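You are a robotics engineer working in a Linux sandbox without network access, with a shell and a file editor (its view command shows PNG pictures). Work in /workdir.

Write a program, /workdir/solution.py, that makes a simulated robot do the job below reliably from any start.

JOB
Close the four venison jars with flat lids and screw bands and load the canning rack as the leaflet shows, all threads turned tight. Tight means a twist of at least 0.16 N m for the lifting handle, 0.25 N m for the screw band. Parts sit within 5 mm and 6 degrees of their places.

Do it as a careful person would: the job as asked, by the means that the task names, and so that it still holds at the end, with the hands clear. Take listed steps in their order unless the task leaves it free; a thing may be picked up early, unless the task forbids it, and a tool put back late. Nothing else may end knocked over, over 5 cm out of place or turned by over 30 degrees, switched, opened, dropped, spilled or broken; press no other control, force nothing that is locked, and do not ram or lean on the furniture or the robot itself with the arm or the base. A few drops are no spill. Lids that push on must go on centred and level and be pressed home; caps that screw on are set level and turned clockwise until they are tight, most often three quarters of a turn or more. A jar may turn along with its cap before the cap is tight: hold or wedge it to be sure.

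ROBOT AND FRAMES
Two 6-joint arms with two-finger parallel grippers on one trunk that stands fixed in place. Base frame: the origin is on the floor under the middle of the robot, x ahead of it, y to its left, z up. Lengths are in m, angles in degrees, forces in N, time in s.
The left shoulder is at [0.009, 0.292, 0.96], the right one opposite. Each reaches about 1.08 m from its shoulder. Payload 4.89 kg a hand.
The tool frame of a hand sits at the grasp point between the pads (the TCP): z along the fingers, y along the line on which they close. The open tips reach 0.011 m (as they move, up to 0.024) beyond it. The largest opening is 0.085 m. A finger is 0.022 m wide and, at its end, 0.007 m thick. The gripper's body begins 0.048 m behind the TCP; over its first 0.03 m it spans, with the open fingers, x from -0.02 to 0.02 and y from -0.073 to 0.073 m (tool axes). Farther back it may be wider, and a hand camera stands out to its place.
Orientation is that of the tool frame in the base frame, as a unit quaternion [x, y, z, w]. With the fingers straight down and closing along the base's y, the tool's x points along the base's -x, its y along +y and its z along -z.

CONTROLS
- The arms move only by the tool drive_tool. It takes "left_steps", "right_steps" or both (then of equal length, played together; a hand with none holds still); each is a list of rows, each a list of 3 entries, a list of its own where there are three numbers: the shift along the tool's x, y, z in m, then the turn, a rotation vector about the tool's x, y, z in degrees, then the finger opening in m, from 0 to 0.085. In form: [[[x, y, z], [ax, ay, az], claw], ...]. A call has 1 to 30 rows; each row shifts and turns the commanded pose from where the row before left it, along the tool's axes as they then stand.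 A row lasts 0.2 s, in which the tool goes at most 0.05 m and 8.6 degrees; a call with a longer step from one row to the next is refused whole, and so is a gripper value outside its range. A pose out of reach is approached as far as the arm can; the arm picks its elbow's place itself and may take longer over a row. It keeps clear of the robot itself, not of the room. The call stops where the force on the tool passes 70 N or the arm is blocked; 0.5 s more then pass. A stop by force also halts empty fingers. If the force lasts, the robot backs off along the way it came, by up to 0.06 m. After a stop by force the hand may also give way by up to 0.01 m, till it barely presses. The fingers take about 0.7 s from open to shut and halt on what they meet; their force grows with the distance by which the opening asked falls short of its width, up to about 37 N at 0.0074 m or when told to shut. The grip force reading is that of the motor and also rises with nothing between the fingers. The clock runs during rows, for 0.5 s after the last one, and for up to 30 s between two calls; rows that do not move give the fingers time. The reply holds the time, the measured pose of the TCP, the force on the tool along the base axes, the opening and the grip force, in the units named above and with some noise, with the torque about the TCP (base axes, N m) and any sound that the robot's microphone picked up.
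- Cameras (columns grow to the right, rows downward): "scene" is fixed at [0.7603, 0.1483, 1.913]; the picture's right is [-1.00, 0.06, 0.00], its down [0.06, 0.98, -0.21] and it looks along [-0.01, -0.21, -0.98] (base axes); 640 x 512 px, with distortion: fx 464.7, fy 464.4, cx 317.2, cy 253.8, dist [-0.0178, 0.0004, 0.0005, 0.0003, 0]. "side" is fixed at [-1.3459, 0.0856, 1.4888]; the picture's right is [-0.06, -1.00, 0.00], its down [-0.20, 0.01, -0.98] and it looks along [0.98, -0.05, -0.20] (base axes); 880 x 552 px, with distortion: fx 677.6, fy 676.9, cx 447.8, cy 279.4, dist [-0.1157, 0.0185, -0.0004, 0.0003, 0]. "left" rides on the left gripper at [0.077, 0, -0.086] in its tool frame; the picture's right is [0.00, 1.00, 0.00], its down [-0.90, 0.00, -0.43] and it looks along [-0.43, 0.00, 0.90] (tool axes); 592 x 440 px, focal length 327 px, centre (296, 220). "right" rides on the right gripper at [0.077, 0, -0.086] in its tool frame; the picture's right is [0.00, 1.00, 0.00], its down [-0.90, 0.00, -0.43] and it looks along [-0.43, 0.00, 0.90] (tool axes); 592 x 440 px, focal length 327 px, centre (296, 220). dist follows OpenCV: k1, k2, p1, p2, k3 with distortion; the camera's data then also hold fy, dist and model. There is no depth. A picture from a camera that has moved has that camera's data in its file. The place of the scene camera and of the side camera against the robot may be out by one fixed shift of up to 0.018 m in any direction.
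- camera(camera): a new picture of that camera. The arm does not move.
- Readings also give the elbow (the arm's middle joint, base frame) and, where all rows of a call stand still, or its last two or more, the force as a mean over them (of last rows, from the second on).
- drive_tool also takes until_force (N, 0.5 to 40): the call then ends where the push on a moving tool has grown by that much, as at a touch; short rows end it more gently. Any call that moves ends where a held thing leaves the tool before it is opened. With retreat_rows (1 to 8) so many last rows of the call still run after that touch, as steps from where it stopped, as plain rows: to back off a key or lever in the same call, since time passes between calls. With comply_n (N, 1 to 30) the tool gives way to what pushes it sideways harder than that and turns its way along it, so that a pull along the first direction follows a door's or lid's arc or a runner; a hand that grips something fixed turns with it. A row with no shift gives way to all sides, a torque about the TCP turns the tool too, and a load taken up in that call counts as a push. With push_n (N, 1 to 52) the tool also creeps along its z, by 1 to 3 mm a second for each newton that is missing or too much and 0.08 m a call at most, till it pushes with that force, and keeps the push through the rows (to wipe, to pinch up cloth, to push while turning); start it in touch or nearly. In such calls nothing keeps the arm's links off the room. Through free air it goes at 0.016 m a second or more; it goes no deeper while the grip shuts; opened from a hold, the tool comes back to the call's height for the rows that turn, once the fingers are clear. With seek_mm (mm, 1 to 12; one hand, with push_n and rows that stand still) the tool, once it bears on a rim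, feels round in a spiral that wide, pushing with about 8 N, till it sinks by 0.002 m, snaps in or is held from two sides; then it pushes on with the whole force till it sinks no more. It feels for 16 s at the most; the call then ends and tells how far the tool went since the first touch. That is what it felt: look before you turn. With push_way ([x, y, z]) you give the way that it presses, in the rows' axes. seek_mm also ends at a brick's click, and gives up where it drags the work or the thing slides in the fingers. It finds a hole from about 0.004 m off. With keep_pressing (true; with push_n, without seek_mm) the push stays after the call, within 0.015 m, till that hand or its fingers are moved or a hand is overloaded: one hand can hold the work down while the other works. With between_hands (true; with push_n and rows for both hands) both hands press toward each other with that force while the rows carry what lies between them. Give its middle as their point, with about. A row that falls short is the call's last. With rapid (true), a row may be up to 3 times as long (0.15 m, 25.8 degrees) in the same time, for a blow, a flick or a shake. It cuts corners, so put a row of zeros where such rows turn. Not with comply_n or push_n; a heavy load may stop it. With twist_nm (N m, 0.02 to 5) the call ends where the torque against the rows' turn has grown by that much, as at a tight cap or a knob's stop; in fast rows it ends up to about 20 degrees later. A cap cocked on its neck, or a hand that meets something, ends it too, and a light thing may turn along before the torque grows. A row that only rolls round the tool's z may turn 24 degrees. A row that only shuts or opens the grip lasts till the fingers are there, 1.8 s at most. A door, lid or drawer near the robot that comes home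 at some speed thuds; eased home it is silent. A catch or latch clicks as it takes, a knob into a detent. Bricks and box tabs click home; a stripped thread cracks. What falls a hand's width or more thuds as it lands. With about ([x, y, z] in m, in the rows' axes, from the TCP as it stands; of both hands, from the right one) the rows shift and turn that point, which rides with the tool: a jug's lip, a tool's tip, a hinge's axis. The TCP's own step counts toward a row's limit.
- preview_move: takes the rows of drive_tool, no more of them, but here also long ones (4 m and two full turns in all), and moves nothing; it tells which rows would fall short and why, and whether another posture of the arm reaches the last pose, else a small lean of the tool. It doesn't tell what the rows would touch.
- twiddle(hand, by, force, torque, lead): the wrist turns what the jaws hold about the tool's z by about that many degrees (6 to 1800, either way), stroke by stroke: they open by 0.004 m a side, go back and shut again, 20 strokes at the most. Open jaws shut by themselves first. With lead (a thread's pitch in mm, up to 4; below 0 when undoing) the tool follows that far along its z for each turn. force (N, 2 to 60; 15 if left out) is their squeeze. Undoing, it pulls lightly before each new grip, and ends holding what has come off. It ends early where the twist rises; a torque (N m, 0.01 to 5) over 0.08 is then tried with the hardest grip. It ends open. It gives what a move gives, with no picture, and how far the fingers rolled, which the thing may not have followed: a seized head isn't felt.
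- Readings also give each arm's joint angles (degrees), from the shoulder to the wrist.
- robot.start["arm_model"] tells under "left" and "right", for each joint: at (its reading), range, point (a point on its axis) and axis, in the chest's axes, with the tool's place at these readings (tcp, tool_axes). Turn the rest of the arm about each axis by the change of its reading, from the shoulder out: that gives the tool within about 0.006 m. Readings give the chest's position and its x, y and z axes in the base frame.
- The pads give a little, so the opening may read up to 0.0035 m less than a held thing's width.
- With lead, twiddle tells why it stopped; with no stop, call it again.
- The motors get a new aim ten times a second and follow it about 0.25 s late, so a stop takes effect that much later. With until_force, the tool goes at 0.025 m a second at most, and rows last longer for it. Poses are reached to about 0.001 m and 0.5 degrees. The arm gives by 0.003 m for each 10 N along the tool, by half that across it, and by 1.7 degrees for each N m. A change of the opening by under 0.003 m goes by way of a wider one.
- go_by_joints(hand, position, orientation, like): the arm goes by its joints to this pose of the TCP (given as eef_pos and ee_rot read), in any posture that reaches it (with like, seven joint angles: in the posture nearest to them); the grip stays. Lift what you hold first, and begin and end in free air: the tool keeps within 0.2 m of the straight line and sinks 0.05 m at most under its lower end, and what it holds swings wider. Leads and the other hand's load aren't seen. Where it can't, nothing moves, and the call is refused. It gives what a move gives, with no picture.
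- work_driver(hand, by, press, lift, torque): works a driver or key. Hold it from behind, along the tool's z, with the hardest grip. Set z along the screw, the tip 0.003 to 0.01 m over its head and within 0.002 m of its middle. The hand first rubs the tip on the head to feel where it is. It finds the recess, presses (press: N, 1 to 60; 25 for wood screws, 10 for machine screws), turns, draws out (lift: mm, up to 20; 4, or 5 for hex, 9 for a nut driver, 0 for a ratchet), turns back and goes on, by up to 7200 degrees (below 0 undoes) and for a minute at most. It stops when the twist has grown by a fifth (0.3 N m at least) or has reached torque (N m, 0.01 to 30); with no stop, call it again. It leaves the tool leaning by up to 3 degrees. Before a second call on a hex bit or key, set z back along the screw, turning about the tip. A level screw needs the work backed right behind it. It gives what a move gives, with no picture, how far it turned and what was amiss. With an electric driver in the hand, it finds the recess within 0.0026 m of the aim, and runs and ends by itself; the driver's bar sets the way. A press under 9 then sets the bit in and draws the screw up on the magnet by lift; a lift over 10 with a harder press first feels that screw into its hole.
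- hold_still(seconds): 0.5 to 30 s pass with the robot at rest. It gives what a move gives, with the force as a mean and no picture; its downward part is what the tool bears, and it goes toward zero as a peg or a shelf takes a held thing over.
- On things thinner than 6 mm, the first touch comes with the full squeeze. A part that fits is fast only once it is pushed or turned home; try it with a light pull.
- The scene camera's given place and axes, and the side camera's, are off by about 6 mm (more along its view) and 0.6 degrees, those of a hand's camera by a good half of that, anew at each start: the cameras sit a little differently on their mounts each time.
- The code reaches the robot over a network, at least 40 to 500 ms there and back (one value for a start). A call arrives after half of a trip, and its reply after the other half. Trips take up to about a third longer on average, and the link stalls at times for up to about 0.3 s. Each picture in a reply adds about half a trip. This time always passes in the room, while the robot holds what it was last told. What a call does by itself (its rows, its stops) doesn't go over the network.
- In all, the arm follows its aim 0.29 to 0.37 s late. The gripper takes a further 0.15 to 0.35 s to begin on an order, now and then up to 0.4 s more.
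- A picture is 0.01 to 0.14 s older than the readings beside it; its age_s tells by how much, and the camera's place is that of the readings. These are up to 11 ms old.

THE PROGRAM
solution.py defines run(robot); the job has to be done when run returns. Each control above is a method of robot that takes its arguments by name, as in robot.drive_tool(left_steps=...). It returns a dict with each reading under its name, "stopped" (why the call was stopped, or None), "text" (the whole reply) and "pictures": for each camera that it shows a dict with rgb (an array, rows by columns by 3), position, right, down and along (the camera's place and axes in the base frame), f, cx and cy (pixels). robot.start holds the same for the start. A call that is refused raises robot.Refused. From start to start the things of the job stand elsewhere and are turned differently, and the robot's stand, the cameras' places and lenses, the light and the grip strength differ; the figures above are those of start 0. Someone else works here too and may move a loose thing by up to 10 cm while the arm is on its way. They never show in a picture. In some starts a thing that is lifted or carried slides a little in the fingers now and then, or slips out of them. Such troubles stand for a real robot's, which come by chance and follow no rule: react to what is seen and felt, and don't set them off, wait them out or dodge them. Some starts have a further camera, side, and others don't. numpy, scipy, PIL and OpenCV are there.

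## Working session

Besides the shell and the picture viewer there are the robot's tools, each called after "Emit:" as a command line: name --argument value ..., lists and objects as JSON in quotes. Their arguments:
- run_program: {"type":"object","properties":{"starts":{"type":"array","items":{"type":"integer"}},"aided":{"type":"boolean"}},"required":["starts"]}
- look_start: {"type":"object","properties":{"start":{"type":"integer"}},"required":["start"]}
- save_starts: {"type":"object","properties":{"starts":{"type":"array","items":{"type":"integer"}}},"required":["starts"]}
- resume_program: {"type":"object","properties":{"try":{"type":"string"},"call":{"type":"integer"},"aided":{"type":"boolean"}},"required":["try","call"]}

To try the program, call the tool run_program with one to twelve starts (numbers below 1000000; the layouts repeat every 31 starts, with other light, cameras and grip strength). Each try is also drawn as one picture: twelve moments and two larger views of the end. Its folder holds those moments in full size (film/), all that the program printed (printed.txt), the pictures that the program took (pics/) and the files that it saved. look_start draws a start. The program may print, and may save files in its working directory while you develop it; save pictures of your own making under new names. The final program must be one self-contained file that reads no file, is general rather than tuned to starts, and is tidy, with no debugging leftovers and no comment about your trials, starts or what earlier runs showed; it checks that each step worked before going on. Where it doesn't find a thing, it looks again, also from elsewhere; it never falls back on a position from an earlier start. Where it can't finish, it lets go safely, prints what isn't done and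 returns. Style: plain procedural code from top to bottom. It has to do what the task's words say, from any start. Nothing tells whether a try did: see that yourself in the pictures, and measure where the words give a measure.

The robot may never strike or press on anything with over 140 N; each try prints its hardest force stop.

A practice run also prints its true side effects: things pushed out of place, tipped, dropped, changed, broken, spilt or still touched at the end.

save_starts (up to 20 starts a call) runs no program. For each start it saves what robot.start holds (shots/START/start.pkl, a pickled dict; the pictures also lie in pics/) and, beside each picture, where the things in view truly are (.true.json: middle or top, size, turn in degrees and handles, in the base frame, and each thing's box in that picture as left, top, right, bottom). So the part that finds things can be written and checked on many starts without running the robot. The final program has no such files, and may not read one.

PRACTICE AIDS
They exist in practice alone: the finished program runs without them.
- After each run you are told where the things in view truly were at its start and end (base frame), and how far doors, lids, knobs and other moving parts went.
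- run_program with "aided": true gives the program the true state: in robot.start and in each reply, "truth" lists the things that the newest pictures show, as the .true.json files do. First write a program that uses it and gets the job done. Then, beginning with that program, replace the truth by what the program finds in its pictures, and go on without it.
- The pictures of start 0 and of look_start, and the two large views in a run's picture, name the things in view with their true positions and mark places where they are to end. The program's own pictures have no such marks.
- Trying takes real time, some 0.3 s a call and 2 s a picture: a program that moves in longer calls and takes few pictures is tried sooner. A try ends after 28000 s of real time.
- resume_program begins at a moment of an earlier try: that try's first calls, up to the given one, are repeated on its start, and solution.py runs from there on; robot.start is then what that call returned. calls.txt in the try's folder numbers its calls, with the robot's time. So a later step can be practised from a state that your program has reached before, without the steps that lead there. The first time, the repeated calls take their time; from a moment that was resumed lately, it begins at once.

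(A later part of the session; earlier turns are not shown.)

```bash
cd /workdir; cat dev/f/4_work.py
```

```text
# ---------------------------------------------------------------- picking up and setting down

def grasps(side, part):
    """Ways to take a thing: (cost, TCP, attitude, opening, width when held), in the thing's own frame."""
    kind, axes = part["kind"], part["axes"]
    if kind in ("lid", "band"):
        size, low = (0.054, -0.005) if kind == "lid" else (0.062, -0.003)
        for lean in LENS_TILT + np.array([-14, -7, 0, 8, 16.5]):
            for turn in range(-180, 180, 12):
                toward = arm_heading(side, part["at"]) - 24 + turn
                R = attitude(toward + 180, lean, toward)
                cost = 4e-5 * (abs(turn + 3) + max(lean - LENS_TILT, 3 * (LENS_TILT - lean)))
                yield cost, low * UP - R @ [-0.008, 0, tip_reach(size)], R, size + 0.014, size
    elif upright(part):
        for turn in range(-120, 121, 10):
            yield 2e-5 * abs(turn), 0.022 * UP, attitude(arm_heading(side, part["at"]) + turn), OPEN, 0.060
    else:
        level = lying(0).T
        if kind == "jar":
            yield 0, np.array([0, 0.001, 0.016]), level @ attitude(180, 45, 0), 0.078, 0.060
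        else:
            yield 0, np.array([0, 0.015, 0.057]), level @ attitude(180, 45, 0), 0.068, 0.056
        for along in (-0.008,) if kind == "jar" else (0.015, -0.005, -0.025):
            for yaw, lean, tilt in np.ndindex(2, 5, 3):
                R = level @ turned([15 * (tilt - 1), 0, 0]) @ attitude(180 * yaw, 20 * (lean - 2), 0)
                cost = 0.011 + 3e-5 * (20 * abs(lean - 2) + 15 * abs(tilt - 1)) + 0.05 * abs(along - 0.015)
                if kind == "jar":
                    yield cost, along * UP + 0.003 * -R[:, 2], R, 0.074, 0.060
                else:
                    yield cost, along * UP - 0.0195 * R[:, 2], R, 0.026, 0.012


def best_grasp(side, part):
    """The grasp with most room on the way in, and its worth; what has failed here before counts for less."""
    others, best = obstacles(but=part), (-1.0, None)
    margins = [0.006 if other["kind"] in ("lid", "band", "rack") else 0.015 for other in others]
    failed = [R for other, R in bot["tried"] if same(other, part)]
    for grasp in grasps(side, part):
        cost, p, R, claw, _ = grasp
        p, R = part["at"] + part["axes"] @ p, part["axes"] @ R
        cost += 0.1 * max(0.07 - wall_gap(side, p, R), 0) + 0.1 * max(0.04 - slack(side, p, R), 0)
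        cost += sum(0.004 * np.exp(-4 * Rotation.from_matrix(R.T @ other).magnitude() ** 2) for other in failed)
        if -cost > best[0] and reachable(side, p, R):
            corners = hand_boxes(claw)
            hand = ((corners[:, :, None] + corners[:, None]) / 2).reshape(-1, 3) @ R.T
            way = np.concatenate([hand + within_reach(side, p - back * R[:, 2] + lift * UP, R) for back, lift in
                                  ((0, 0), (0.02, 0), (0.04, 0), (0.06, 0), (0.06, 0.025), (0.06, 0.05))])
            space = min([room(way, [other]) - margin for other, margin in zip(others, margins)] + [0])
            if way[:, 2].min() > bot["counter"] - 0.003:
                best = max(best, (space - cost, grasp), key=lambda pair: pair[0])
    return best


def load(side):
    """What a hand holds, in the base frame: a list of one thing or none."""
    held, (p, R) = bot["held"][side], pose(side)
    return [thing(held["kind"], p + R @ held["at"], R @ held["axes"])] if held else []


def check_load(side, view):
    """Measures how the held thing sits in the fingers, where it may have slid."""
    (part,), (p, R) = load(side), pose(side)
    leeway = [0.004, 0.001, 0.004, 1, 4, 1]
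    starts = [thing(part["kind"], part["at"] + R @ [x, 0, z], part["axes"])
              for x in np.linspace(-0.015, 0.015, 7) for z in np.linspace(-0.01, 0.02, 7)]
    slid = clearest(fit(start, [view], leeway, R) for start in starts)
    part = clearest(measure(start, [view], leeway, R) for start in (part, slid))
    if not sure(part):
        raise Trouble(f"the {part['kind']} does not sit right in the fingers")
    bot["held"][side].update(at=(part["at"] - p) @ R, axes=R.T @ part["axes"])


def pick(side, part):
    """Takes a thing, looking at it once more from close by and again before the fingers shut."""
    kind = part["kind"]
    bot["last seen"] = bot["picked"][kind] = part["at"]
    worth, grasp = best_grasp(side, part)
    forget(part)
    if worth < -0.04:
        raise Trouble(f"the hand cannot get at a {kind}")
    _, p, R, bot["claw"][side], size = grasp
    bot["tried"].append((part, part["axes"] @ R))
    for back in (0.07, 0.0):
        axes = part["axes"] @ R
        goal = part["at"] + part["axes"] @ p
        if back:
            travel(side, goal - back * axes[:, 2], axes)
        else:
            move(side, goal - 0.045 * axes[:, 2], axes, step=0.005, until_force=8)
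            settle(side, goal - 0.045 * axes[:, 2], axes)
            if not touch(side, 0.045 * axes[:, 2], 6, 0.004):
                settle(side, goal, axes)
        part = spot_again(look(side), part)
        if part is None:
            raise Trouble(f"a {kind} is no longer where it was")
    off = (part["at"] + part["axes"] @ p - pose(side)[0]) @ axes
    if np.abs(off).max() > 0.006:
        raise Trouble(f"the {kind} is not between the fingers")
    grip(side, SHUT)
    if abs(width(side) - size) > 0.004:
        raise Trouble(f"the fingers did not close on the {kind}")
    bot["tried"].pop()
    here, axes = pose(side)
    at = (part["at"] - here) @ axes * [1, 0, 1]
    bot["held"][side] = {"kind": kind, "at": at, "axes": axes.T @ part["axes"], "claw": grasp[3], "from": (here, axes)}
    move(side, here + 0.012 * UP)
    move(side, here + 0.012 * UP - 0.05 * axes[:, 2])
    rise(side)


def release(side):
    """Opens the fingers and draws them back; gives the thing that they held."""
    parts, claw = load(side), bot["held"][side]["claw"] if bot["held"][side] else max(width(side) + 0.012, 0.03)
    bot["held"][side] = None
    grip(side, min(claw, OPEN))
    p, R = pose(side)
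    move(side, p - 0.05 * R[:, 2], R)
    return parts


def put_down(side, p, R):
    """Lowers the load till it rests, about where the hand has this pose, and lets go."""
    travel(side, np.r_[p[:2], safe_height(side)], R)
    touch(side, (p[2] - 0.02 - pose(side)[0][2]) * UP, 4, 0.004)
    bot["last seen"] = release(side)[0]["at"]


def carrying_pose(side, at, R):
    """The hand's pose near attitude R at which its load stands upright with its middle at this point."""
    held = bot["held"][side]
    R = turned(swing(R @ held["axes"][:, 2], UP)) @ R
    return at - R @ held["at"], R


def insert(side, at, R, depth, pitch):
    """Lowers the load by depth to its seat, trying again beside where it bears on the rim; tells whether it sank."""
    travel(side, *carrying_pose(side, at + (depth + 0.022) * UP, R))
    for radius, count in ((0, 1), (1, 6), (2, 12)):
        for angle in np.arange(count) * 360 / count:
            check_load(side, look(side))
            p, R = carrying_pose(side, at + radius * pitch * heading(angle), R)
            settle(side, p + (depth + 0.005) * UP, R)
            touch(side, -(depth + 0.010) * UP, 3, min(depth / 3, 0.002))
            if pose(side)[0][2] - p[2] < max(depth / 2, 0.0045):
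                return True
            move(side, np.r_[pose(side)[0][:2], p[2] + depth + 0.006])
    return False


def free_places():
    """Points of the counter: between the places where the jars stood, and between these and the rack."""
    return [(a + b) / 2 for a in bot["ground"] for b in bot["ground"] + [bot["rack"]["at"]]]


def take_lying(side, part):
    """Takes a lying thing so that the hand can turn it upright; tells whether it could.

    Where the hand has no room for that, it only moves the thing to a free place.
    """
    direct = best_grasp(side, part)[1]
    pick(side, part)
    if direct[0] == 0:
        return True
    held, options = bot["held"][side], []
    for place in free_places():
        for yaw in range(0, 360, 30):
            there = thing(part["kind"], above(place, SOLID[part["kind"]][1][0]), lying(yaw))
            R = there["axes"] @ held["axes"].T
            p = there["at"] - R @ held["at"]
            hand = p + hand_boxes(held["claw"]).reshape(-1, 3) @ R.T
            space = room(np.concatenate([body(there), hand]), obstacles())
            if reachable(side, p, R) and space > 0.005:
                options.append((min(space, 0.04) + 3 * best_grasp(side, there)[0], p, R))
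    if not options:
        raise Trouble(f"there is no free place for the {part['kind']}")
    put_down(side, *max(options, key=lambda option: option[0])[1:])
    survey(bot["last seen"])
    return False


def stand_up(side):
    """Turns the held jar upright and sets it on a free place."""
    options = []
    for place in free_places():
        for yaw in range(0, 360, 30):
            there = thing("jar", above(place, 0.046))
            p, R = carrying_pose(side, there["at"], attitude(yaw, 45, yaw))
            hand = p + hand_boxes(0.078).reshape(-1, 3) @ R.T
            if reachable(side, p, R):
                space = room(np.concatenate([body(there), hand, hand - 0.05 * R[:, 2]]), obstacles())
                options.append((min(space, 0.04) - 0.02 * apart(place, pose(side)[0]), p, R))
    _, p, R = max(options, key=lambda option: option[0])
    travel(side, np.r_[p[:2], safe_height(side)], R)
    check_load(side, look(side))
    put_down(side, *carrying_pose(side, above(load(side)[0]["at"], 0.046), R))
    survey(bot["last seen"])


# ---------------------------------------------------------------- the steps

def load_jar(hole):
    side = "left"
    for _ in range(5):
        jar = find("jar")
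        if upright(jar):
            break
        if take_lying(side, jar):
            stand_up(side)
    else:
        raise Trouble("a jar does not stay upright")
    pick(side, jar)
    check_rack(side)
    if not insert(side, seat("jar", hole)["at"], pose(side)[1], 0.024, 0.0025):
        raise Trouble("the jar does not go into its hole")
    bot["last seen"] = release(side)[0]["at"]
    rise(side)
    if not spot_again(look(side), seat("jar", hole), 0.004):
        raise Trouble("the jar does not stand in its hole")


def cover(kind, under, hole):
    """Sets a lid on a jar, or a band on a lid. If what is under it is amiss, that step is to be done again."""
    side = "right"
    pick(side, find(kind))
    lean = swing(-UP, bot["held"][side]["from"][1][:, 2])
    toward = arm_heading(side, bot["rack"]["at"]) - 30
    R = attitude(toward + 180, np.linalg.norm(lean), toward)
    for again in (False, True):
        if again:
            check_rack(side)
        travel(side, *carrying_pose(side, above(seat(kind, hole)["at"] - 0.06 * heading(toward), 0.14), R))
        view = look(side)
        check_load(side, view)
        target = spot_again(masked(view, map(body, load(side))), seat(under, hole), 0.008)
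        if target:
            break
    else:
        bot["stage"][hole] -= 1
        raise Trouble(f"there is no {under} to put the {kind} on")
    bot["holes"][hole] = (target["at"] - bot["rack"]["at"]) @ bot["rack"]["axes"] * [1, 1, 0]
    at = seat(kind, hole)["at"]
    move(side, *carrying_pose(side, above(at, 0.14), R))
    if not insert(side, at, R, 0.003 if kind == "lid" else 0.008, 0.0012):
        bot["stage"][hole] -= 1
        raise Trouble(f"the {kind} does not go onto the {under}")
    bot["last seen"] = release(side)[0]["at"]
    part = spot_again(look(side), seat(kind, hole), 0.008) or look_for(side, seat(kind, hole), 0.008)
    if apart(part["at"], at) > 0.0035:
        raise Trouble(f"the {kind} is not centred on its jar")


def lay_lid(hole):
    cover("lid", "jar", hole)


def screw_band(hole):
    """Sets a band on its jar and runs it down with the fingertips pressed on its top."""
    side = "right"
    cover("band", "lid", hole)
    bot["claw"][side] = 0.044
    seated = above(seat("band", hole)["at"], 0.102 + tip_reach(0.044))
    R = attitude(arm_heading(side, seated) + 160)
    for stroke in range(5):
        travel(side, seated + 0.02 * UP, R)
        settle(side, seated + 0.015 * UP, R)
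        if not touch(side, -0.02 * UP, 4):
            raise Trouble("the fingers find no band to turn")
        roll(side, 200 if stroke else 300, 10, push_n=18, twist_nm=0.25)
        if stroke and pose(side)[0][2] < seated[2] + 0.0005:
            rise(side)
            return
    raise Trouble("the band does not run down")


def tighten_band(hole):
    """Presses the palm on a band, which also holds the jar on the rack, and turns it tight."""
    side = "right"
    bot["claw"][side] = OPEN
    band = look_for(side, thing("band", above(seat("band", hole)["at"], BAND_HOME)), 0.008)
    ahead = arm_heading(side, band["at"])
    yaw = ahead + 90 + wrap(rack_yaw() - ahead, 90)
    for stroke in range(5):
        travel(side, above(band["at"], 0.125), attitude(yaw + 6))
        settle(side, above(band["at"], 0.12), attitude(yaw + 6))
        if not touch(side, -0.075 * UP, 6, 0.004) or pose(side)[0][2] > bot["counter"] + 0.058:
            raise Trouble("the palm does not get onto the band")
        drive(side, [row(side)] * 10, push_n=52, keep_pressing=True)
        drive(side, [row(side, (0, 0, 0.001))] * 3)
        tight = "torque grew" in (roll(side, 12, 1, twist_nm=0.35 if stroke else 0.9) or "")
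        move(side, pose(side)[0] + 0.006 * UP)
        move(side, above(band["at"], 0.125), attitude(yaw))
        if tight and stroke:
            rise(side)
            return
    raise Trouble("the band does not come tight")


def set_handle():
    """Turns the handle upright and stands its socket on the rack's stud."""
    side = "left"
    check_rack(side)
    for _ in range(4):
        if take_lying(side, find("handle")):
            break
    else:
        raise Trouble("the handle lies where the hand cannot turn it upright")
    options = []
    for yaw in rack_yaw() + np.array([45, 135, -45, -135]):
        p, R = carrying_pose(side, above(bot["rack"]["at"], SEAT["handle"]), attitude(yaw, 45, yaw))
        space = room(p + hand_boxes(0.068).reshape(-1, 3) @ R.T, bot["loose"])
        options.append((reachable(side, p, R) + min(space, 0.05) - 1e-5 * abs(wrap(yaw - arm_heading(side, p))), R))
    R = max(options, key=lambda option: option[0])[1]
    travel(side, np.r_[pose(side)[0][:2], safe_height(side)], R)
    check_load(side, look(side))
    if not insert(side, above(bot["rack"]["at"], SEAT["handle"]), R, 0.010, 0.0014):
        raise Trouble("the handle does not go onto the stud")
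    (handle,) = release(side)
    bot["last seen"] = handle["at"]
    bot["handle"] = spot_again(look(side), handle, 0.004)
    if not bot["handle"]:
        raise Trouble("the handle does not stand on the stud")


def screw_handle():
    """Screws the handle down by half turns, then tightens it in small steps."""
    side = "left"
    bot["claw"][side] = 0.075
    top = above(bot["rack"]["at"], 0.164)
    ahead = arm_heading(side, top) + 75
    travel(side, np.r_[pose(side)[0][:2], top[2] + 0.045], pose(side)[1])
    move(side, top + 0.045 * UP, attitude(ahead))
    view = look(side)
    guesses = [thing("handle", above(top, SEAT["handle"]), turned(yaw * UP)) for yaw in range(0, 180, 6)]
    handle = clearest(fit(guess, [view], [0.002, 0.002, 0.003, 0, 0, 5]) for guess in guesses)
    if handle["colour"] < 0.7:
        bot["handle"] = None
        raise Trouble("the handle does not stand on the stud")
    R = attitude(ahead + wrap(azimuth(handle["axes"][:, 0]) - ahead, 180))
    move(side, top + 0.045 * UP, R)
    for stroke in range(12):
        move(side, top, R, step=0.005 if stroke == 0 else 0.03)
        settle(side, top, R)
        grip(side, SHUT)
        if abs(width(side) - 0.018) > 0.004:
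            raise Trouble("the fingers did not close on the handle")
        if roll(side, 180, 7.5, push_n=8, twist_nm=0.13):
            break
        top = (top + pose(side)[0]) / 2 - 0.0003 * UP
        grip(side, 0.075)
        roll(side, -180, 22)
    for _ in range(15):
        roll(side, 3, 1, push_n=18)
        if twist(side) > 0.3:
            grip(side, 0.06)
            move(side, pose(side)[0] + 0.06 * UP)
            return
    raise Trouble("the handle does not come tight")


def take_stock():
    """Finds the rack and all that lies round it, and from these the side on which the wall stands."""
    for side in SIDES:
        park(side)
    find_rack()
    rack = bot["rack"]
    bot["last seen"] = rack["at"]
    for spot in spots_round_rack(0.25, 210):
        survey(spot)
    for kind in ("jar", "lid", "band"):
        find(kind)
    closures = np.array([part["at"] for part in bot["loose"] if part["kind"] in ("lid", "band")])
    way = heading(azimuth(closures.mean(0) - rack["at"]))
    bot["wall"] = way, (closures @ way).max()
    bot["ground"] = [part["at"] for part in bot["loose"] if part["kind"] == "jar"]
    bot["holes"].sort(key=lambda hole: -apart(rack["at"] + rack["axes"] @ hole, bot["shoulder"]["left"]))


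def recover(side):
    """Frees a hand after a trouble: puts its load back where it came from, draws away and looks what lies there."""
    for attempt in range(3):
        try:
            if attempt:
                move(side, pose(side)[0] + 0.04 * unit(home(side) - pose(side)[0]))
            if bot["held"][side]:
                put_down(side, *bot["held"][side]["from"])
            elif pose(side)[0][2] < safe_height(side) + 0.03:
                release(side)
            rise(side)
            grip(side, OPEN)
            survey(bot["last seen"])
            return
        except Trouble as trouble:
            print(f"While freeing the {side} hand: {trouble}.")


def next_step():
    """The first step of the leaflet that is not done: its name, hand, function and hole."""
    stage = min(bot["stage"])
    if stage < 4:
        return (("loading a jar", "left", load_jar), ("laying a lid", "right", lay_lid),
                ("screwing a band on", "right", screw_band),
                ("tightening a band", "right", tighten_band))[stage] + (bot["stage"].index(stage),)
    return "fitting the handle", "left", None, None


def follow_leaflet():
    """Does step after step, and a failed one again; gives the name of the step at which it gave up, if any."""
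    while True:
        name, side, step, hole = next_step()
        if bot["patience"] <= 0:
            return name
        try:
            if step:
                step(hole)
                bot["stage"][hole] += 1
            elif not bot["handle"]:
                set_handle()
            else:
                screw_handle()
                return None
        except Trouble as trouble:
            print(f"While {name}: {trouble}.")
            bot["patience"] -= 1
            recover(side)


def run(robot):
    start = robot.start
    chest = np.array(start["chest position"])
    bot.update(robot=robot, now=start, counter=WORKTOP, casts={}, loose=[], picked={}, tried=[], handle=None,
               patience=20, holes=[0.065 * heading(90 * k) for k in range(4)], stage=[0] * 4,
               claw={side: OPEN for side in SIDES}, held={side: None for side in SIDES},
               mount={side: np.zeros(6) for side in SIDES},
               shoulder={side: chest + start["arm_model"][side]["point"][0] for side in SIDES})
    undone = "loading a jar"
    try:
        take_stock()
        undone = follow_leaflet()
    except Trouble as trouble:
        print(f"While looking round: {trouble}.")
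    for side in SIDES:
        try:
            move(side, pose(side)[0] + 0.03 * UP)
            park(side)
        except Trouble as trouble:
            print(f"While drawing the {side} hand away: {trouble}.")
    print(f"Not done: {undone} and what follows it." if undone else "Done.")
```

```bash
cd /workdir; cat dev/f/9_dev.py dev/f/x_early.py dev/build.sh; cat dev/off.py; cat dev/summ.py; cat dev/g/land.py; ls runs/032_start41 | head -20
```

```text
# ---- development hooks
import pickle as _pk, time as _tm, functools as _ft, sys as _sys
np.set_printoptions(precision=4, suppress=True, linewidth=200)
_D = {"n": 0, "t0": _tm.time(), "truth": [], "f": open("log.txt", "w")}
def _log(*a):
    print(f"[{bot['now']['t']} {_tm.time()-_D['t0']:.0f}]", *a, file=_D["f"], flush=True)
def print(*a, _p=print, **k):
    if "file" not in k: _log("PRINT", *a); a = (f"[{bot['now']['t']}]",) + a
    _p(*a, **k)
def _err(p):
    c = [t for t in _D["truth"] if t["name"].endswith(p["kind"])]
    if not c: return ""
    t = min(c, key=lambda t: np.linalg.norm(t["centre"] - p["at"]))
    return f" err {((p['at']-t['centre'])*1000).round(1)} ttilt {t['tilt']}"
def _fmt(p):
    if not p: return "None"
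    return f"{p['kind']} {p['at']} az {azimuth(-p['axes'][:,2]):.0f} tilt {np.degrees(np.arccos(np.clip(p['axes'][2,2],-1,1))):.1f} e {p.get('edges',0):.2f} c {p.get('colour',0):.2f}" + _err(p)
def _fault(k): return k
class _R:
    def __init__(s, r): s.r = r; s.Refused = r.Refused; s.start = r.start
    def camera(s, camera):
        r = s.r.camera(camera=camera); _D["n"] += 1; _D["truth"] = r.get("truth") or []
        pic = dict(r["pictures"][camera]); rgb = pic.pop("rgb")
        tag = _sys._getframe(2).f_code.co_name
        if tag == "peer": tag = _sys._getframe(3).f_code.co_name
        name = f"v{_D['n']:03d}_{camera}_{tag.replace('_','')}"
        cv2.imwrite(name + ".png", rgb[:, :, ::-1])
        st = {k: v for k, v in bot.items() if k not in ("robot", "now")}
        _pk.dump({"pic": pic, "truth": r.get("truth"), "bot": st, "r": {k: v for k, v in bot["now"].items() if k not in ("pictures", "arm_model")}}, open(name + ".pkl", "wb"))
        _log("look", name); _D["calls"] = _D.get("calls", 0) + 1
        return r
    def drive_tool(s, **k):
        k = _fault(k)
        r = s.r.drive_tool(**k); h = "left" if "left_steps" in k else "right"; _D["calls"] = _D.get("calls", 0) + 1
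        snd = [l for l in r["text"].split("\n") if "sound" in l or "hear" in l or "microphone" in l]
        if snd: _log("SOUND", snd)
        o = {a: b for a, b in k.items() if not a.endswith("steps")}
        if o and _sys._getframe(2).f_code.co_name != "move" or r["stopped"]:
            print(f"[{r['t']}]   #{_D['calls']} {_sys._getframe(2).f_code.co_name}<{_sys._getframe(3).f_code.co_name}", h, o, r[h + "_eef_pos"], "F", r[h + "_wrist_force"], "M", r[h + "_moment"], "w", r[h + "_grip_width"], (r["stopped"] or "")[11:70], file=_D["f"], flush=True)
        return r
def _wrap(name, after):
    f = globals()[name]
    def g(*a, **k):
        r = f(*a, **k); after(r, *a, **k); return r
    globals()[name] = g
_wrap("spot_again", lambda r, v, p, *a: _log("  again", p["kind"], "->", _fmt(r), "" if not r else f"moved {((r['at']-p['at'])*1000).round(1)}"))
_wrap("check_load", lambda r, s, v: _log("  load", _fmt(load(s)[0]), "tool", (bot["held"][s]["at"] * 1000).round(1)))
_wrap("best_grasp", lambda r, s, p: r[1] and _sys._getframe(2).f_code.co_name == "pick" and _log("  grasp", p["kind"], round(r[0], 4), "gap", round(wall_gap(s, p["at"] + p["axes"] @ r[1][1], p["axes"] @ r[1][2]), 3), "lean", round(np.linalg.norm(swing(-UP, p["axes"] @ r[1][2][:, 2]))), "to", round(azimuth(p["axes"] @ r[1][2][:, 2]))))
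_wrap("scan", lambda r, *a: [_log("  scan", _fmt(p)) for p in r])
_wrap("calibrate", lambda r, s: _log("calibrate", r, _fmt(bot["rack"]), bot["mount"][s]))
_wrap("grip", lambda r, s, c: _log("  grip", c, width(s), bot["now"][s + "_gripper_force"]) if c == 0 else 0)
def _st(): _pk.dump({"bot": {k: v for k, v in bot.items() if k not in ("robot", "now")}}, open(f"s{_D['calls']:04d}.pkl", "wb"))
_wrap("next_step", lambda r: _st() or _log(f"STEP #{_D['calls']}", r[0], r[3], bot["stage"], "loose", "".join(sorted(p["kind"][:2] for p in bot["loose"]))))
def _short(r, s, p, *a, **k):
    e = np.linalg.norm(pose(s)[0] - p)
    if e > 0.004: _log("  SHORT", s, _sys._getframe(2).f_code.co_name, _sys._getframe(3).f_code.co_name, ((pose(s)[0] - p) * 1000).round(), "slack", round(slack(s, *pose(s)), 3))
_wrap("move", _short)
_run = run
def run(robot):
    _run(_R(robot))

# ---- fault injection (development only): early drops, about every second first pick
_F = {"done": set()}
def _fault(k):
    h = "left" if "left_steps" in k else "right"; held = bot["held"][h]; rows = k[h + "_steps"]
    if "rng" not in _F:
        _F["rng"] = np.random.default_rng(int(abs(bot["now"]["left_eef_pos"][0] * 1e4) + abs(bot["now"]["right_eef_pos"][1] * 1e6)))
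        bot["patience"] = 34
    if not held or len(k) > 1: return k
    if "far" not in held:
        key = (held["kind"], tuple(bot["stage"])); g = _F["rng"]
        held["far"] = g.uniform(0.02, 0.075) if key not in _F["done"] and g.random() < _P[held["kind"]] else 1e9
        _F["done"].add(key)
    for i, r in enumerate(rows):
        held["way"] = held.get("way", 0) + np.linalg.norm(r[0])
        if held["way"] > held["far"]:
            _log("FAULT", held["kind"], round(held["way"], 3), pose(h)[0]); held["far"] = 1e9
            w = min(width(h) + 0.008, 0.085)
            return {h + "_steps": rows[:i] + [[r[0], r[1], w]] + [[[0, 0, 0], [0, 0, 0], w]] * 4 + [[[0, 0, 0], [0, 0, 0], 0.0]] * 7}
    return k
_P = {"jar": 0.4, "lid": 0.6, "band": 0.6, "handle": 1}
cd /workdir/dev/f; cat 1_head.py 2_vision.py 3_find.py 4_work.py > ../core.py
if [ "$1" = final ]; then cp ../core.py /workdir/solution.py; else cat ../core.py 9_dev.py $1 > /workdir/solution.py; fi
python -m py_compile /workdir/solution.py; wc -l ../core.py
"""offline helpers for dev-hook pickles"""
import sys, pickle, glob, cv2, numpy as np, importlib
sys.path.insert(0, '/workdir/dev')
import core as C
np.set_printoptions(precision=4, suppress=True, linewidth=200)
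class Fake:
    def __init__(s, pic): s.pic = pic
    def camera(s, camera): return {"pictures": {camera: s.pic}}
def get(run, n):
    f = glob.glob(f'/workdir/runs/{run}*/v{n:03d}_*.pkl')[0] if isinstance(n, int) else n
    d = pickle.load(open(f, 'rb')); rgb = cv2.imread(f[:-4] + '.png')[:, :, ::-1]
    C.bot.clear(); C.bot.update(d['bot']); C.bot.setdefault('holes', C.bot.get('jars')); C.bot.setdefault('casts', {}); C.bot['now'] = d['r']; C.bot['robot'] = Fake({**d['pic'], 'rgb': rgb})
    cam = f.split('/')[-1].split('_')[1]
    v = C.look(cam); v['rgb'] = rgb.copy(); v['truth'] = d['truth']; v['cam'] = cam; v['file'] = f
    return v
def draw(v, parts, s=2, mask=True):
    im = cv2.resize(v['rgb'][:, :, ::-1], None, fx=s, fy=s, interpolation=cv2.INTER_CUBIC)
    if mask:
        m = cv2.resize(v['free'], None, fx=s, fy=s, interpolation=cv2.INTER_NEAREST) < .5
        im[m] = (im[m] * 0.6 + np.array([60, 0, 0])).astype(np.uint8)
    for p in parts:
        sh = C.outline(p['kind'], (v['eye'] - p['at']) @ p['axes'])
        px = C.project(v, p['at'] + sh @ p['axes'].T)
        at, n, w, sh = C.find_edges(v, px, 1)
        for q, ww, ss in zip(px.mean(1), w, sh):
            if ss: cv2.circle(im, (int((q[0] + .5) * s), int((q[1] + .5) * s)), 1, (0, 255, 0) if ww > .35 else (0, 0, 255), -1)
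    return im
def fmt(p):
    if not p: return 'None'
    return f"{p['kind']} {p['at']} az {C.azimuth(-p['axes'][:,2]):.0f} tilt {np.degrees(np.arccos(np.clip(p['axes'][2,2],-1,1))):.1f} e {p.get('edges',0):.2f} c {p.get('colour',0):.2f}"
import sys,re,glob
for r in sys.argv[1:]:
  for d in sorted(glob.glob(f'/workdir/runs/{r}*')):
    L=open(d+'/log.txt').read().split('\n'); print('==',d.split('/')[-1], L[-2][:60])
    for i,l in enumerate(L):
        if 'STEP' in l: step=l
        if 'PRINT' in l and 'Done' not in l: print('  ',l[:110],'|',step.split('STEP')[1][:40] if 'step' in dir() else '')
        elif '-> None' in l or 'calibrate False' in l: print('  ',L[i-1].split('look')[-1],l[:80])
import sys,glob,re,pickle,numpy as np
for d in sorted(sum([glob.glob(f'/workdir/runs/{r}*') for r in sys.argv[2:]],[])):
    L=open(d+'/log.txt').read().split('\n')
    for i,l in enumerate(L):
        m=re.search(r'FAULT (\w+) ([\d.]+) \[(.*)\]',l)
        if m and m.group(1)==sys.argv[1]:
            p=np.array(m.group(3).split(),float)
            v=[re.search(r'look (\S+)',x).group(1) for x in L[i:] if 'look v' in x][1]
            T=[t for t in pickle.load(open(f'{d}/{v}.pkl','rb'))['truth'] if t['name'].endswith(m.group(1)) and t['centre'][2]<1.0 and (abs(t['centre'][2]-0.932)>0.0005 or t['tilt']>1)]
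            print(d[-7:],m.group(2),v[:4],[(t['centre'],t['tilt'],round(float(np.linalg.norm((t['centre']-p)[:2])),2)) for t in T])
calls.txt
film
film.png
log.txt
pics
printed.txt
s0056.pkl
s0088.pkl
s0123.pkl
s0155.pkl
s0174.pkl
s0203.pkl
s0229.pkl
s0263.pkl
s0287.pkl
s0305.pkl
s0320.pkl
s0356.pkl
s0374.pkl
s0391.pkl
```

```bash
cd /workdir; bash dev/build.sh final; cp solution.py dev/final_033.py; awk 'length>120' solution.py | wc -l; python -m pyflakes solution.py 2>&1 | head
```

```text
1211 ../core.py
0
python3.13: No module named pyflakes
```

```bash
cd /workdir; export PYTHONPATH=$PYTHONPATH:/workdir/dev; python dev/g/land.py lid 032; python dev/summ.py 032_start41 032_start43 032_start44 032_start46 | cut -c1-150
```

```text
start35 0.087 v059 [([0.867, -0.179, 0.922], 17, 0.03)]
start35 0.037 v073 [([0.867, -0.179, 0.922], 17, 0.12)]
start35 0.092 v098 [([0.862, -0.187, 0.921], 170, 0.04)]
start37 0.037 v058 []
start37 0.062 v067 [([0.926, -0.091, 0.928], 16, 0.03)]
start37 0.086 v076 [([0.875, -0.232, 0.916], 180, 0.06)]
start41 0.062 v055 [([0.825, -0.08, 0.922], 19, 0.04)]
start41 0.062 v064 [([0.825, -0.08, 0.922], 19, 0.1), ([0.871, -0.151, 0.92], 11, 0.05)]
start41 0.063 v107 [([0.799, -0.092, 0.916], 0, 0.02)]
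start41 0.063 v116 [([0.95, -0.08, 0.926], 10, 0.03)]
start42 0.037 v059 []
start42 0.086 v068 [([0.831, -0.22, 0.925], 162, 0.09)]
start43 0.062 v054 [([0.833, -0.161, 0.918], 4, 0.07)]
start43 0.063 v067 [([0.926, -0.104, 0.925], 9, 0.04)]
start43 0.037 v089 [([0.985, -0.17, 0.928], 19, 0.03)]
start44 0.087 v054 []
start44 0.088 v063 [([0.852, -0.042, 0.918], 4, 0.04)]
start44 0.063 v076 [([0.888, -0.21, 0.921], 14, 0.05)]
start45 0.062 v060 [([0.827, 0.032, 0.925], 9, 0.04)]
start45 0.063 v077 []
start45 0.062 v086 [([0.881, -0.008, 0.922], 180, 0.05)]
start46 0.037 v062 []
start46 0.063 v071 []
== 032_start41 [2818.8 4292] PRINT Done.
   [414.5 822] PRINT While loading a jar: the jar slipped out of the fingers. |  #155 loading a jar 3 [1, 1, 1, 0] loose
   [521.9 944] PRINT While laying a lid: the lid slipped out of the fingers. |  #203 laying a lid 0 [1, 1, 1, 1] loose 
   [638.2 1108] PRINT While laying a lid: the lid slipped out of the fingers. |  #263 laying a lid 1 [2, 1, 1, 1] loose 
   [685.1 1210] PRINT While laying a lid: the lid is not between the fingers. |  #287 laying a lid 1 [2, 1, 1, 1] loose 
   [725.7 1276] PRINT While laying a lid: the lid is not between the fingers. |  #305 laying a lid 1 [2, 1, 1, 1] loose 
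    v079_right_pick [835.9 1431]   again lid -> None 
   [835.9 1431] PRINT While laying a lid: a lid is no longer where it was. |  #356 laying a lid 2 [2, 2, 1, 1] loose 
    v083_right_pick [890.8 1529]   again lid -> None 
   [890.8 1529] PRINT While laying a lid: a lid is no longer where it was. |  #374 laying a lid 2 [2, 2, 1, 1] loose 
    v087_right_pick [956.8 1638]   again lid -> None 
   [956.8 1638] PRINT While laying a lid: a lid is no longer where it was. |  #391 laying a lid 2 [2, 2, 1, 1] loose 
    v090_right_pick [1009.9 1767]   again lid -> None 
   [1009.9 1767] PRINT While laying a lid: a lid is no longer where it was. |  #415 laying a lid 2 [2, 2, 1, 1] loose 
    v093_right_pick [1053.7 1866]   again lid -> None 
   [1053.7 1866] PRINT While laying a lid: a lid is no longer where it was. |  #426 laying a lid 2 [2, 2, 1, 1] loose 
    v097_right_pick [1119.0 1981]   again lid -> None 
   [1119.0 1981] PRINT While laying a lid: a lid is no longer where it was. |  #437 laying a lid 2 [2, 2, 1, 1] loose 
    v101_right_pick [1180.4 2111]   again lid -> None 
   [1180.4 2111] PRINT While laying a lid: a lid is no longer where it was. |  #458 laying a lid 2 [2, 2, 1, 1] loose 
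   [1251.9 2227] PRINT While laying a lid: the lid slipped out of the fingers. |  #476 laying a lid 2 [2, 2, 1, 1] loose 
   [1368.8 2409] PRINT While laying a lid: the lid slipped out of the fingers. |  #529 laying a lid 3 [2, 2, 2, 1] loose 
   [1423.8 2510] PRINT While laying a lid: the lid is not between the fingers. |  #554 laying a lid 3 [2, 2, 2, 1] loose 
   [1473.5 2593] PRINT While laying a lid: the lid is not between the fingers. |  #572 laying a lid 3 [2, 2, 2, 1] loose 
   [1519.1 2670] PRINT While laying a lid: the lid is not between the fingers. |  #590 laying a lid 3 [2, 2, 2, 1] loose 
   [1573.8 2759] PRINT While laying a lid: the lid slipped out of the fingers. |  #607 laying a lid 3 [2, 2, 2, 1] loose 
   [1627.9 2853] PRINT While laying a lid: the right arm falls short of its aim. |  #627 laying a lid 3 [2, 2, 2, 1] loose 
   [1679.8 2934] PRINT While laying a lid: the lid is not between the fingers. |  #648 laying a lid 3 [2, 2, 2, 1] loose 
   [1906.3 3252] PRINT While screwing a band on: the band slipped out of the fingers. |  #758 screwing a band on 1 [3, 2, 2, 2] 
   [2065.8 3432] PRINT While screwing a band on: the band slipped out of the fingers. |  #835 screwing a band on 2 [3, 3, 2, 2] 
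   [2209.2 3581] PRINT While screwing a band on: the band slipped out of the fingers. |  #908 screwing a band on 3 [3, 3, 3, 2] 
   [2575.4 3971] PRINT While fitting the handle: the handle slipped out of the fingers. |  #1092 fitting the handle None [4, 4, 4,
== 032_start43 [2211.4 3481] PRINT Done.
   [432.0 830] PRINT While loading a jar: the jar slipped out of the fingers. |  #140 loading a jar 3 [1, 1, 1, 0] loose
   [549.5 964] PRINT While laying a lid: the lid slipped out of the fingers. |  #187 laying a lid 0 [1, 1, 1, 1] loose 
   [608.8 1068] PRINT While laying a lid: the fingers did not close on the lid. |  #212 laying a lid 0 [1, 1, 1, 1] loose 
   [733.6 1298] PRINT While laying a lid: the lid slipped out of the fingers. |  #255 laying a lid 1 [2, 1, 1, 1] loose 
   [787.7 1465] PRINT While laying a lid: the lid is not between the fingers. |  #275 laying a lid 1 [2, 1, 1, 1] loose 
   [846.4 1615] PRINT While laying a lid: the lid is not between the fingers. |  #290 laying a lid 1 [2, 1, 1, 1] loose 
   [1042.7 1878] PRINT While laying a lid: the lid slipped out of the fingers. |  #373 laying a lid 3 [2, 2, 2, 1] loose 
   [1265.0 2260] PRINT While screwing a band on: the band slipped out of the fingers. |  #481 screwing a band on 1 [3, 2, 2, 2] 
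   [1425.5 2479] PRINT While screwing a band on: the band slipped out of the fingers. |  #552 screwing a band on 2 [3, 3, 2, 2] 
   [1580.0 2680] PRINT While screwing a band on: the band slipped out of the fingers. |  #627 screwing a band on 3 [3, 3, 3, 2] 
   [1963.8 3228] PRINT While fitting the handle: the handle slipped out of the fingers. |  #807 fitting the handle None [4, 4, 4, 
== 032_start44 [2011.3 3371] PRINT Done.
   [358.0 771] PRINT While loading a jar: the jar slipped out of the fingers. |  #117 loading a jar 2 [1, 1, 0, 0] loose
   [508.9 963] PRINT While laying a lid: the lid slipped out of the fingers. |  #200 laying a lid 0 [1, 1, 1, 1] loose 
   [623.4 1130] PRINT While laying a lid: the lid slipped out of the fingers. |  #254 laying a lid 1 [2, 1, 1, 1] loose 
   [681.9 1292] PRINT While laying a lid: the lid is not between the fingers. |  #277 laying a lid 1 [2, 1, 1, 1] loose 
   [810.5 1519] PRINT While laying a lid: the lid slipped out of the fingers. |  #328 laying a lid 2 [2, 2, 1, 1] loose 
   [984.1 1778] PRINT While screwing a band on: the band slipped out of the fingers. |  #414 screwing a band on 0 [2, 2, 2, 2] 
   [1144.4 1949] PRINT While screwing a band on: the band slipped out of the fingers. |  #490 screwing a band on 1 [3, 2, 2, 2] 
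   [1302.8 2317] PRINT While screwing a band on: the band slipped out of the fingers. |  #565 screwing a band on 2 [3, 3, 2, 2] 
   [1778.9 2969] PRINT While fitting the handle: the handle slipped out of the fingers. |  #805 fitting the handle None [4, 4, 4, 
== 032_start46 [1898.7 3178] PRINT Done.
   [272.9 666] PRINT While loading a jar: the jar slipped out of the fingers. |  #56 loading a jar 0 [0, 0, 0, 0] loose 
    v046_left_pick [467.1 919]   again jar -> None 
   [467.1 919] PRINT While loading a jar: a jar is no longer where it was. |  #166 loading a jar 3 [1, 1, 1, 0] loose
   [631.3 1130] PRINT While laying a lid: the lid slipped out of the fingers. |  #241 laying a lid 1 [2, 1, 1, 1] loose 
   [749.1 1388] PRINT While laying a lid: the lid slipped out of the fingers. |  #299 laying a lid 2 [2, 2, 1, 1] loose 
   [920.3 1672] PRINT While screwing a band on: the band slipped out of the fingers. |  #384 screwing a band on 0 [2, 2, 2, 2] 
   [1180.5 2002] PRINT While screwing a band on: the band slipped out of the fingers. |  #511 screwing a band on 2 [3, 3, 2, 2] 
   [1670.6 2791] PRINT While fitting the handle: the handle slipped out of the fingers. |  #746 fitting the handle None [4, 4, 4, 
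```

```bash
cd /workdir; awk '/STEP #287/,/STEP #476/' runs/032_start41/log.txt | grep -v "scan \(band\|jar\|bowl\|handle\)" | grep -v SHORT | cut -c1-190 | head -120
```

```text
[647.3 1180] STEP #287 laying a lid 1 [2, 1, 1, 1] loose bababababohalili
[647.3 1180]   grasp lid -0.0032 gap 0.076 lean 24 to -59
[674.9 1198] look v065_right_pick
[674.9 1199]   again lid -> lid [ 0.8712 -0.151   0.9209] az 36 tilt 7.2 e 0.65 c 1.00 err [ 0.2 -0.   0.9] ttilt 11 moved [-0.   0.1  1.7]
[685.1]   #296 touch<pick right {'until_force': 6} [0.8677, -0.1492, 0.9445] F [-0.9, -0.5, 2.0] M [0.02, -0.07, -0.01] w 0.0686 row 12 (right hand): the force on the tool changed by as mu
[685.1 1209] look v066_right_pick
[685.1 1210]   again lid -> lid [ 0.8715 -0.1514  0.9217] az 36 tilt 7.2 e 0.63 c 1.00 err [ 0.5 -0.4  1.7] ttilt 11 moved [ 0.3 -0.4  0.8]
[685.1 1210] PRINT While laying a lid: the lid is not between the fingers.
[694.1 1219] look v067_right_survey
[695.8 1221] look v068_right_survey
[695.8 1236]   scan lid [ 0.9852 -0.0722  0.9321] az -18 tilt 1.2 e 0.60 c 1.00 err [ 0.2 -0.2  0.1] ttilt 0
[695.8 1236]   scan lid [ 0.8713 -0.1512  0.919 ] az 37 tilt 6.3 e 0.67 c 1.00 err [ 0.3 -0.2 -1. ] ttilt 11
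[695.8 1236]   scan lid [ 0.8247 -0.0797  0.9193] az 55 tilt 5.8 e 0.60 c 1.00 err [-0.3  0.3 -2.7] ttilt 19
[695.8 1253] STEP #305 laying a lid 1 [2, 1, 1, 1] loose bababababohalilili
[695.8 1253]   grasp lid -0.0063 gap 0.095 lean 32 to -65
[719.0 1268] look v069_right_pick
[719.0 1269]   again lid -> lid [ 0.8715 -0.1511  0.9201] az 37 tilt 6.3 e 0.66 c 1.00 err [ 0.5 -0.1  0.1] ttilt 11 moved [0.2 0.1 1.1]
[725.7]   #311 touch<pick right {'until_force': 6} [0.8681, -0.1431, 0.9454] F [1.1, -0.4, 1.6] M [0.04, -0.07, -0.02] w 0.0685 row 12 (right hand): the force on the tool changed by as mu
[725.7 1276] look v070_right_pick
[725.7 1276]   again lid -> lid [ 0.8716 -0.1518  0.9215] az 37 tilt 6.3 e 0.64 c 1.00 err [-0.4  0.2  1.5] ttilt 11 moved [ 0.2 -0.7  1.4]
[725.7 1276] PRINT While laying a lid: the lid is not between the fingers.
[734.7 1284] look v071_right_survey
[736.4 1286] look v072_right_survey
[736.4 1299]   scan lid [ 0.825  -0.0813  0.9207] az 66 tilt 5.2 e 0.59 c 1.00 err [-0.   0.7 -1.3] ttilt 18
[736.4 1299]   scan lid [ 0.9851 -0.0731  0.9329] az -37 tilt 1.7 e 0.59 c 1.00 err [-0.9 -0.1  0.9] ttilt 0
[736.4 1299]   scan lid [ 0.8715 -0.152   0.9199] az 43 tilt 6.7 e 0.66 c 1.00 err [-0.5 -0.  -0.1] ttilt 11
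[736.4 1299]   scan lid [ 0.9851 -0.0731  0.9328] az -35 tilt 1.6 e 0.59 c 1.00 err [-0.9 -0.1  0.8] ttilt 0
[736.4 1321] STEP #320 laying a lid 1 [2, 1, 1, 1] loose bababababohalilili
[736.4 1321]   grasp lid -0.008 gap 0.026 lean 25 to 36
[767.2 1341] look v073_right_pick
[767.2 1342]   again lid -> lid [ 0.8714 -0.1516  0.9201] az 43 tilt 6.7 e 0.64 c 1.00 err [-0.6  0.4  0.1] ttilt 11 moved [-0.1  0.4  0.2]
[777.1]   #330 touch<pick right {'until_force': 6} [0.871, -0.1515, 0.9389] F [-0.3, 0.3, 0.0] M [0.0, 0.0, 0.01] w 0.0686 
[781.5 1354] look v074_right_pick
[781.5 1355]   again lid -> lid [ 0.8711 -0.1518  0.9193] az 43 tilt 6.7 e 0.62 c 0.98 err [-0.9  0.2 -0.7] ttilt 11 moved [-0.3 -0.2 -0.9]
[783.9 1358]   grip 0.0 0.0538 33.5
[799.0 1375] look v075_right_cover
[799.0 1383]   load lid [0.5727 0.0406 1.0584] az 48 tilt 4.6 e 0.00 c 0.00 err [-0.3  0.6  0.4] ttilt 7 tool [-8.3 -0.5 13.4]
[799.0 1384]   again jar -> jar [0.6366 0.043  0.9657] az -180 tilt 0.0 e 0.49 c 0.98 err [ 0.6 -0.  -0.3] ttilt 0 moved [ 2.4  0.8 -0.5]
[807.4 1395] look v076_right_insert
[807.4 1400]   load lid [0.6347 0.0421 1.0374] az 86 tilt 1.8 e 0.00 c 0.00 err [-0.3  0.1  0.4] ttilt 3 tool [-8.3 -0.5 13.4]
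[815.8]   #353 touch<insert right {'until_force': 3} [0.6418, 0.0433, 1.0308] F [0.6, 0.3, 0.1] M [-0.03, 0.0, -0.01] w 0.0541 row 8 (right hand): the force on the tool changed by as muc
[818.5 1414] look v077_right_cover
[818.5 1414]   again lid -> lid [0.6374 0.0419 1.0127] az -180 tilt 0.0 e 0.66 c 1.00 err [ 0.4 -0.1  1.7] ttilt 0 moved [ 0.8 -1.   0.9]
[818.5 1414] STEP #356 laying a lid 2 [2, 2, 1, 1] loose bababababohalili
[818.5 1415]   grasp lid -0.0001 gap 0.137 lean 27 to 1
[825.7 1420] look v078_right_pick
[825.7 1421]   again lid -> lid [ 0.8253 -0.0811  0.9207] az 66 tilt 5.2 e 0.57 c 1.00 err [ 0.3  0.9 -1.3] ttilt 18 moved [0.3 0.2 0. ]
[835.9]   #365 touch<pick right {'until_force': 6} [0.8223, -0.0824, 0.9371] F [0.1, 0.9, 3.0] M [-0.02, -0.01, 0.04] w 0.068 row 12 (right hand): the force on the tool changed by as mu
[835.9 1430] look v079_right_pick
[835.9 1431]   again lid -> None 
[835.9 1431] PRINT While laying a lid: a lid is no longer where it was.
[843.6 1438] look v080_right_survey
[845.3 1440] look v081_right_survey
[845.3 1470]   scan lid [ 0.8249 -0.0844  0.921 ] az 56 tilt 3.6 e 0.56 c 1.00 err [-0.1 -0.4 -1. ] ttilt 17
[845.3 1470]   scan lid [ 0.9862 -0.0727  0.9323] az -56 tilt 1.4 e 0.57 c 1.00 err [-0.8  0.3  0.3] ttilt 0
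[845.3 1499] STEP #374 laying a lid 2 [2, 2, 1, 1] loose bababababohalili
[845.3 1499]   grasp lid -0.002 gap 0.146 lean 26 to -57
[881.8 1518] look v082_right_pick
[881.8 1520]   again lid -> lid [ 0.8253 -0.0838  0.9205] az -180 tilt 0.0 e 0.52 c 1.00 err [ 0.3  0.2 -1.5] ttilt 17 moved [ 0.4  0.6 -0.6]
[890.8]   #382 touch<pick right {'until_force': 6} [0.8225, -0.0793, 0.9421] F [0.4, 0.3, 1.3] M [0.02, -0.03, 0.0] w 0.0686 row 12 (right hand): the force on the tool changed by as mu
[890.8 1528] look v083_right_pick
[890.8 1529]   again lid -> None 
[890.8 1529] PRINT While laying a lid: a lid is no longer where it was.
[899.4 1537] look v084_right_survey
[901.1 1539] look v085_right_survey
[901.1 1573]   scan lid [ 0.8249 -0.0836  0.9202] az 43 tilt 6.0 e 0.63 c 1.00 err [-0.1  0.4 -0.8] ttilt 15
[901.1 1573]   scan lid [ 0.9885 -0.0705  0.9316] az -42 tilt 1.6 e 0.57 c 1.00 err [-0.5 -0.5 -0.4] ttilt 0
[901.1 1600] STEP #391 laying a lid 2 [2, 2, 1, 1] loose bababababohalili
[901.1 1601]   grasp lid -0.0023 gap 0.089 lean 31 to 39
[942.6 1626] look v086_right_pick
[942.6 1627]   again lid -> lid [ 0.8253 -0.0834  0.921 ] az 43 tilt 6.0 e 0.64 c 1.00 err [0.3 0.6 0. ] ttilt 15 moved [0.4 0.2 0.8]
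[952.4]   #401 touch<pick right {'until_force': 6} [0.824, -0.0848, 0.9376] F [-0.1, -0.5, 0.4] M [0.02, -0.02, -0.01] w 0.0685 
[956.8 1637] look v087_right_pick
[956.8 1638]   again lid -> None 
[956.8 1638] PRINT While laying a lid: a lid is no longer where it was.
[972.2 1649] look v088_right_survey
[973.9 1652] look v089_right_survey
[973.9 1708]   scan lid [ 0.8251 -0.0837  0.9207] az 48 tilt 3.9 e 0.61 c 1.00 err [ 0.1  0.3 -0.3] ttilt 15
[973.9 1708]   scan lid [ 0.9886 -0.0705  0.9319] az -36 tilt 1.7 e 0.56 c 1.00 err [-0.4 -0.5 -0.1] ttilt 0
[973.9 1746] STEP #415 laying a lid 2 [2, 2, 1, 1] loose bababababohalili
[973.9 1746]   grasp lid -0.0041 gap 0.195 lean 42 to -21
[1009.9 1765] look v090_right_pick
[1009.9 1767]   again lid -> None 
[1009.9 1767] PRINT While laying a lid: a lid is no longer where it was.
[1017.0 1771] look v091_right_survey
[1018.7 1773] look v092_right_survey
[1018.7 1821]   scan lid [ 0.8253 -0.0836  0.9204] az 59 tilt 4.9 e 0.63 c 1.00 err [ 0.3  0.4 -0.6] ttilt 15
[1018.7 1821]   scan lid [ 0.9887 -0.0705  0.9322] az -46 tilt 2.5 e 0.56 c 1.00 err [-0.3 -0.5  0.2] ttilt 0
[1018.7 1853] STEP #426 laying a lid 2 [2, 2, 1, 1] loose bababababohalili
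[1018.7 1854]   grasp lid -0.0056 gap 0.183 lean 42 to -69
[1053.7 1865] look v093_right_pick
[1053.7 1866]   again lid -> None 
[1053.7 1866] PRINT While laying a lid: a lid is no longer where it was.
[1062.4 1871] look v094_right_survey
[1064.1 1872] look v095_right_survey
[1064.1 1913]   scan lid [ 0.8251 -0.0836  0.9214] az 66 tilt 4.3 e 0.61 c 1.00 err [0.1 0.4 0.4] ttilt 15
[1064.1 1913]   scan lid [ 0.9877 -0.0706  0.9333] az -44 tilt 1.3 e 0.55 c 1.00 err [-1.3 -0.6  1.3] ttilt 0
[1064.1 1956] STEP #437 laying a lid 2 [2, 2, 1, 1] loose bababababohalili
[1064.1 1956]   grasp lid -0.0058 gap 0.07 lean 26 to 51
[1107.7 1970] look v096_right_pick
[1107.7 1973]   again lid -> lid [ 0.825  -0.0835  0.9204] az -180 tilt 0.0 e 0.59 c 1.00 err [ 0.   0.5 -0.6] ttilt 15 moved [-0.  0. -1.]
[1117.9]   #447 touch<pick right {'until_force': 6} [0.8244, -0.0843, 0.9376] F [0.1, 0.4, 1.3] M [-0.02, -0.01, -0.01] w 0.0684 
[1119.0 1979] look v097_right_pick
[1119.0 1981]   again lid -> None 
[1119.0 1981] PRINT While laying a lid: a lid is no longer where it was.
[1134.5 1987] look v098_right_survey
[1136.1 1989] look v099_right_survey
[1136.1 2044]   scan lid [ 0.8254 -0.0837  0.92  ] az 41 tilt 5.4 e 0.63 c 1.00 err [ 0.4  0.3 -1. ] ttilt 15
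[1136.1 2044]   scan lid [ 0.9891 -0.0702  0.9317] az -32 tilt 2.2 e 0.57 c 1.00 err [ 0.1 -0.2 -0.3] ttilt 0
[1136.1 2081] STEP #458 laying a lid 2 [2, 2, 1, 1] loose bababababohalili
[1136.1 2082]   grasp lid -0.0056 gap 0.102 lean 15 to -79
[1170.5 2100] look v100_right_pick
[1170.5 2101]   again lid -> lid [ 0.8257 -0.0834  0.9219] az 41 tilt 5.4 e 0.64 c 1.00 err [0.7 0.6 0.9] ttilt 15 moved [0.3 0.3 2. ]
[1180.4]   #467 touch<pick right {'until_force': 6} [0.8261, -0.0829, 0.9461] F [-0.2, -0.4, 3.2] M [0.01, -0.07, -0.02] w 0.0686 row 12 (right hand): the force on the tool changed by as mu
[1180.4 2110] look v101_right_pick
[1180.4 2111]   again lid -> None 
[1180.4 2111] PRINT While laying a lid: a lid is no longer where it was.
[1189.7 2119] look v102_right_survey
[1191.4 2121] look v103_right_survey
[1191.4 2139]   scan lid [ 0.8252 -0.0841  0.9206] az 45 tilt 5.4 e 0.62 c 1.00 err [ 0.2 -0.1 -0.4] ttilt 15
```

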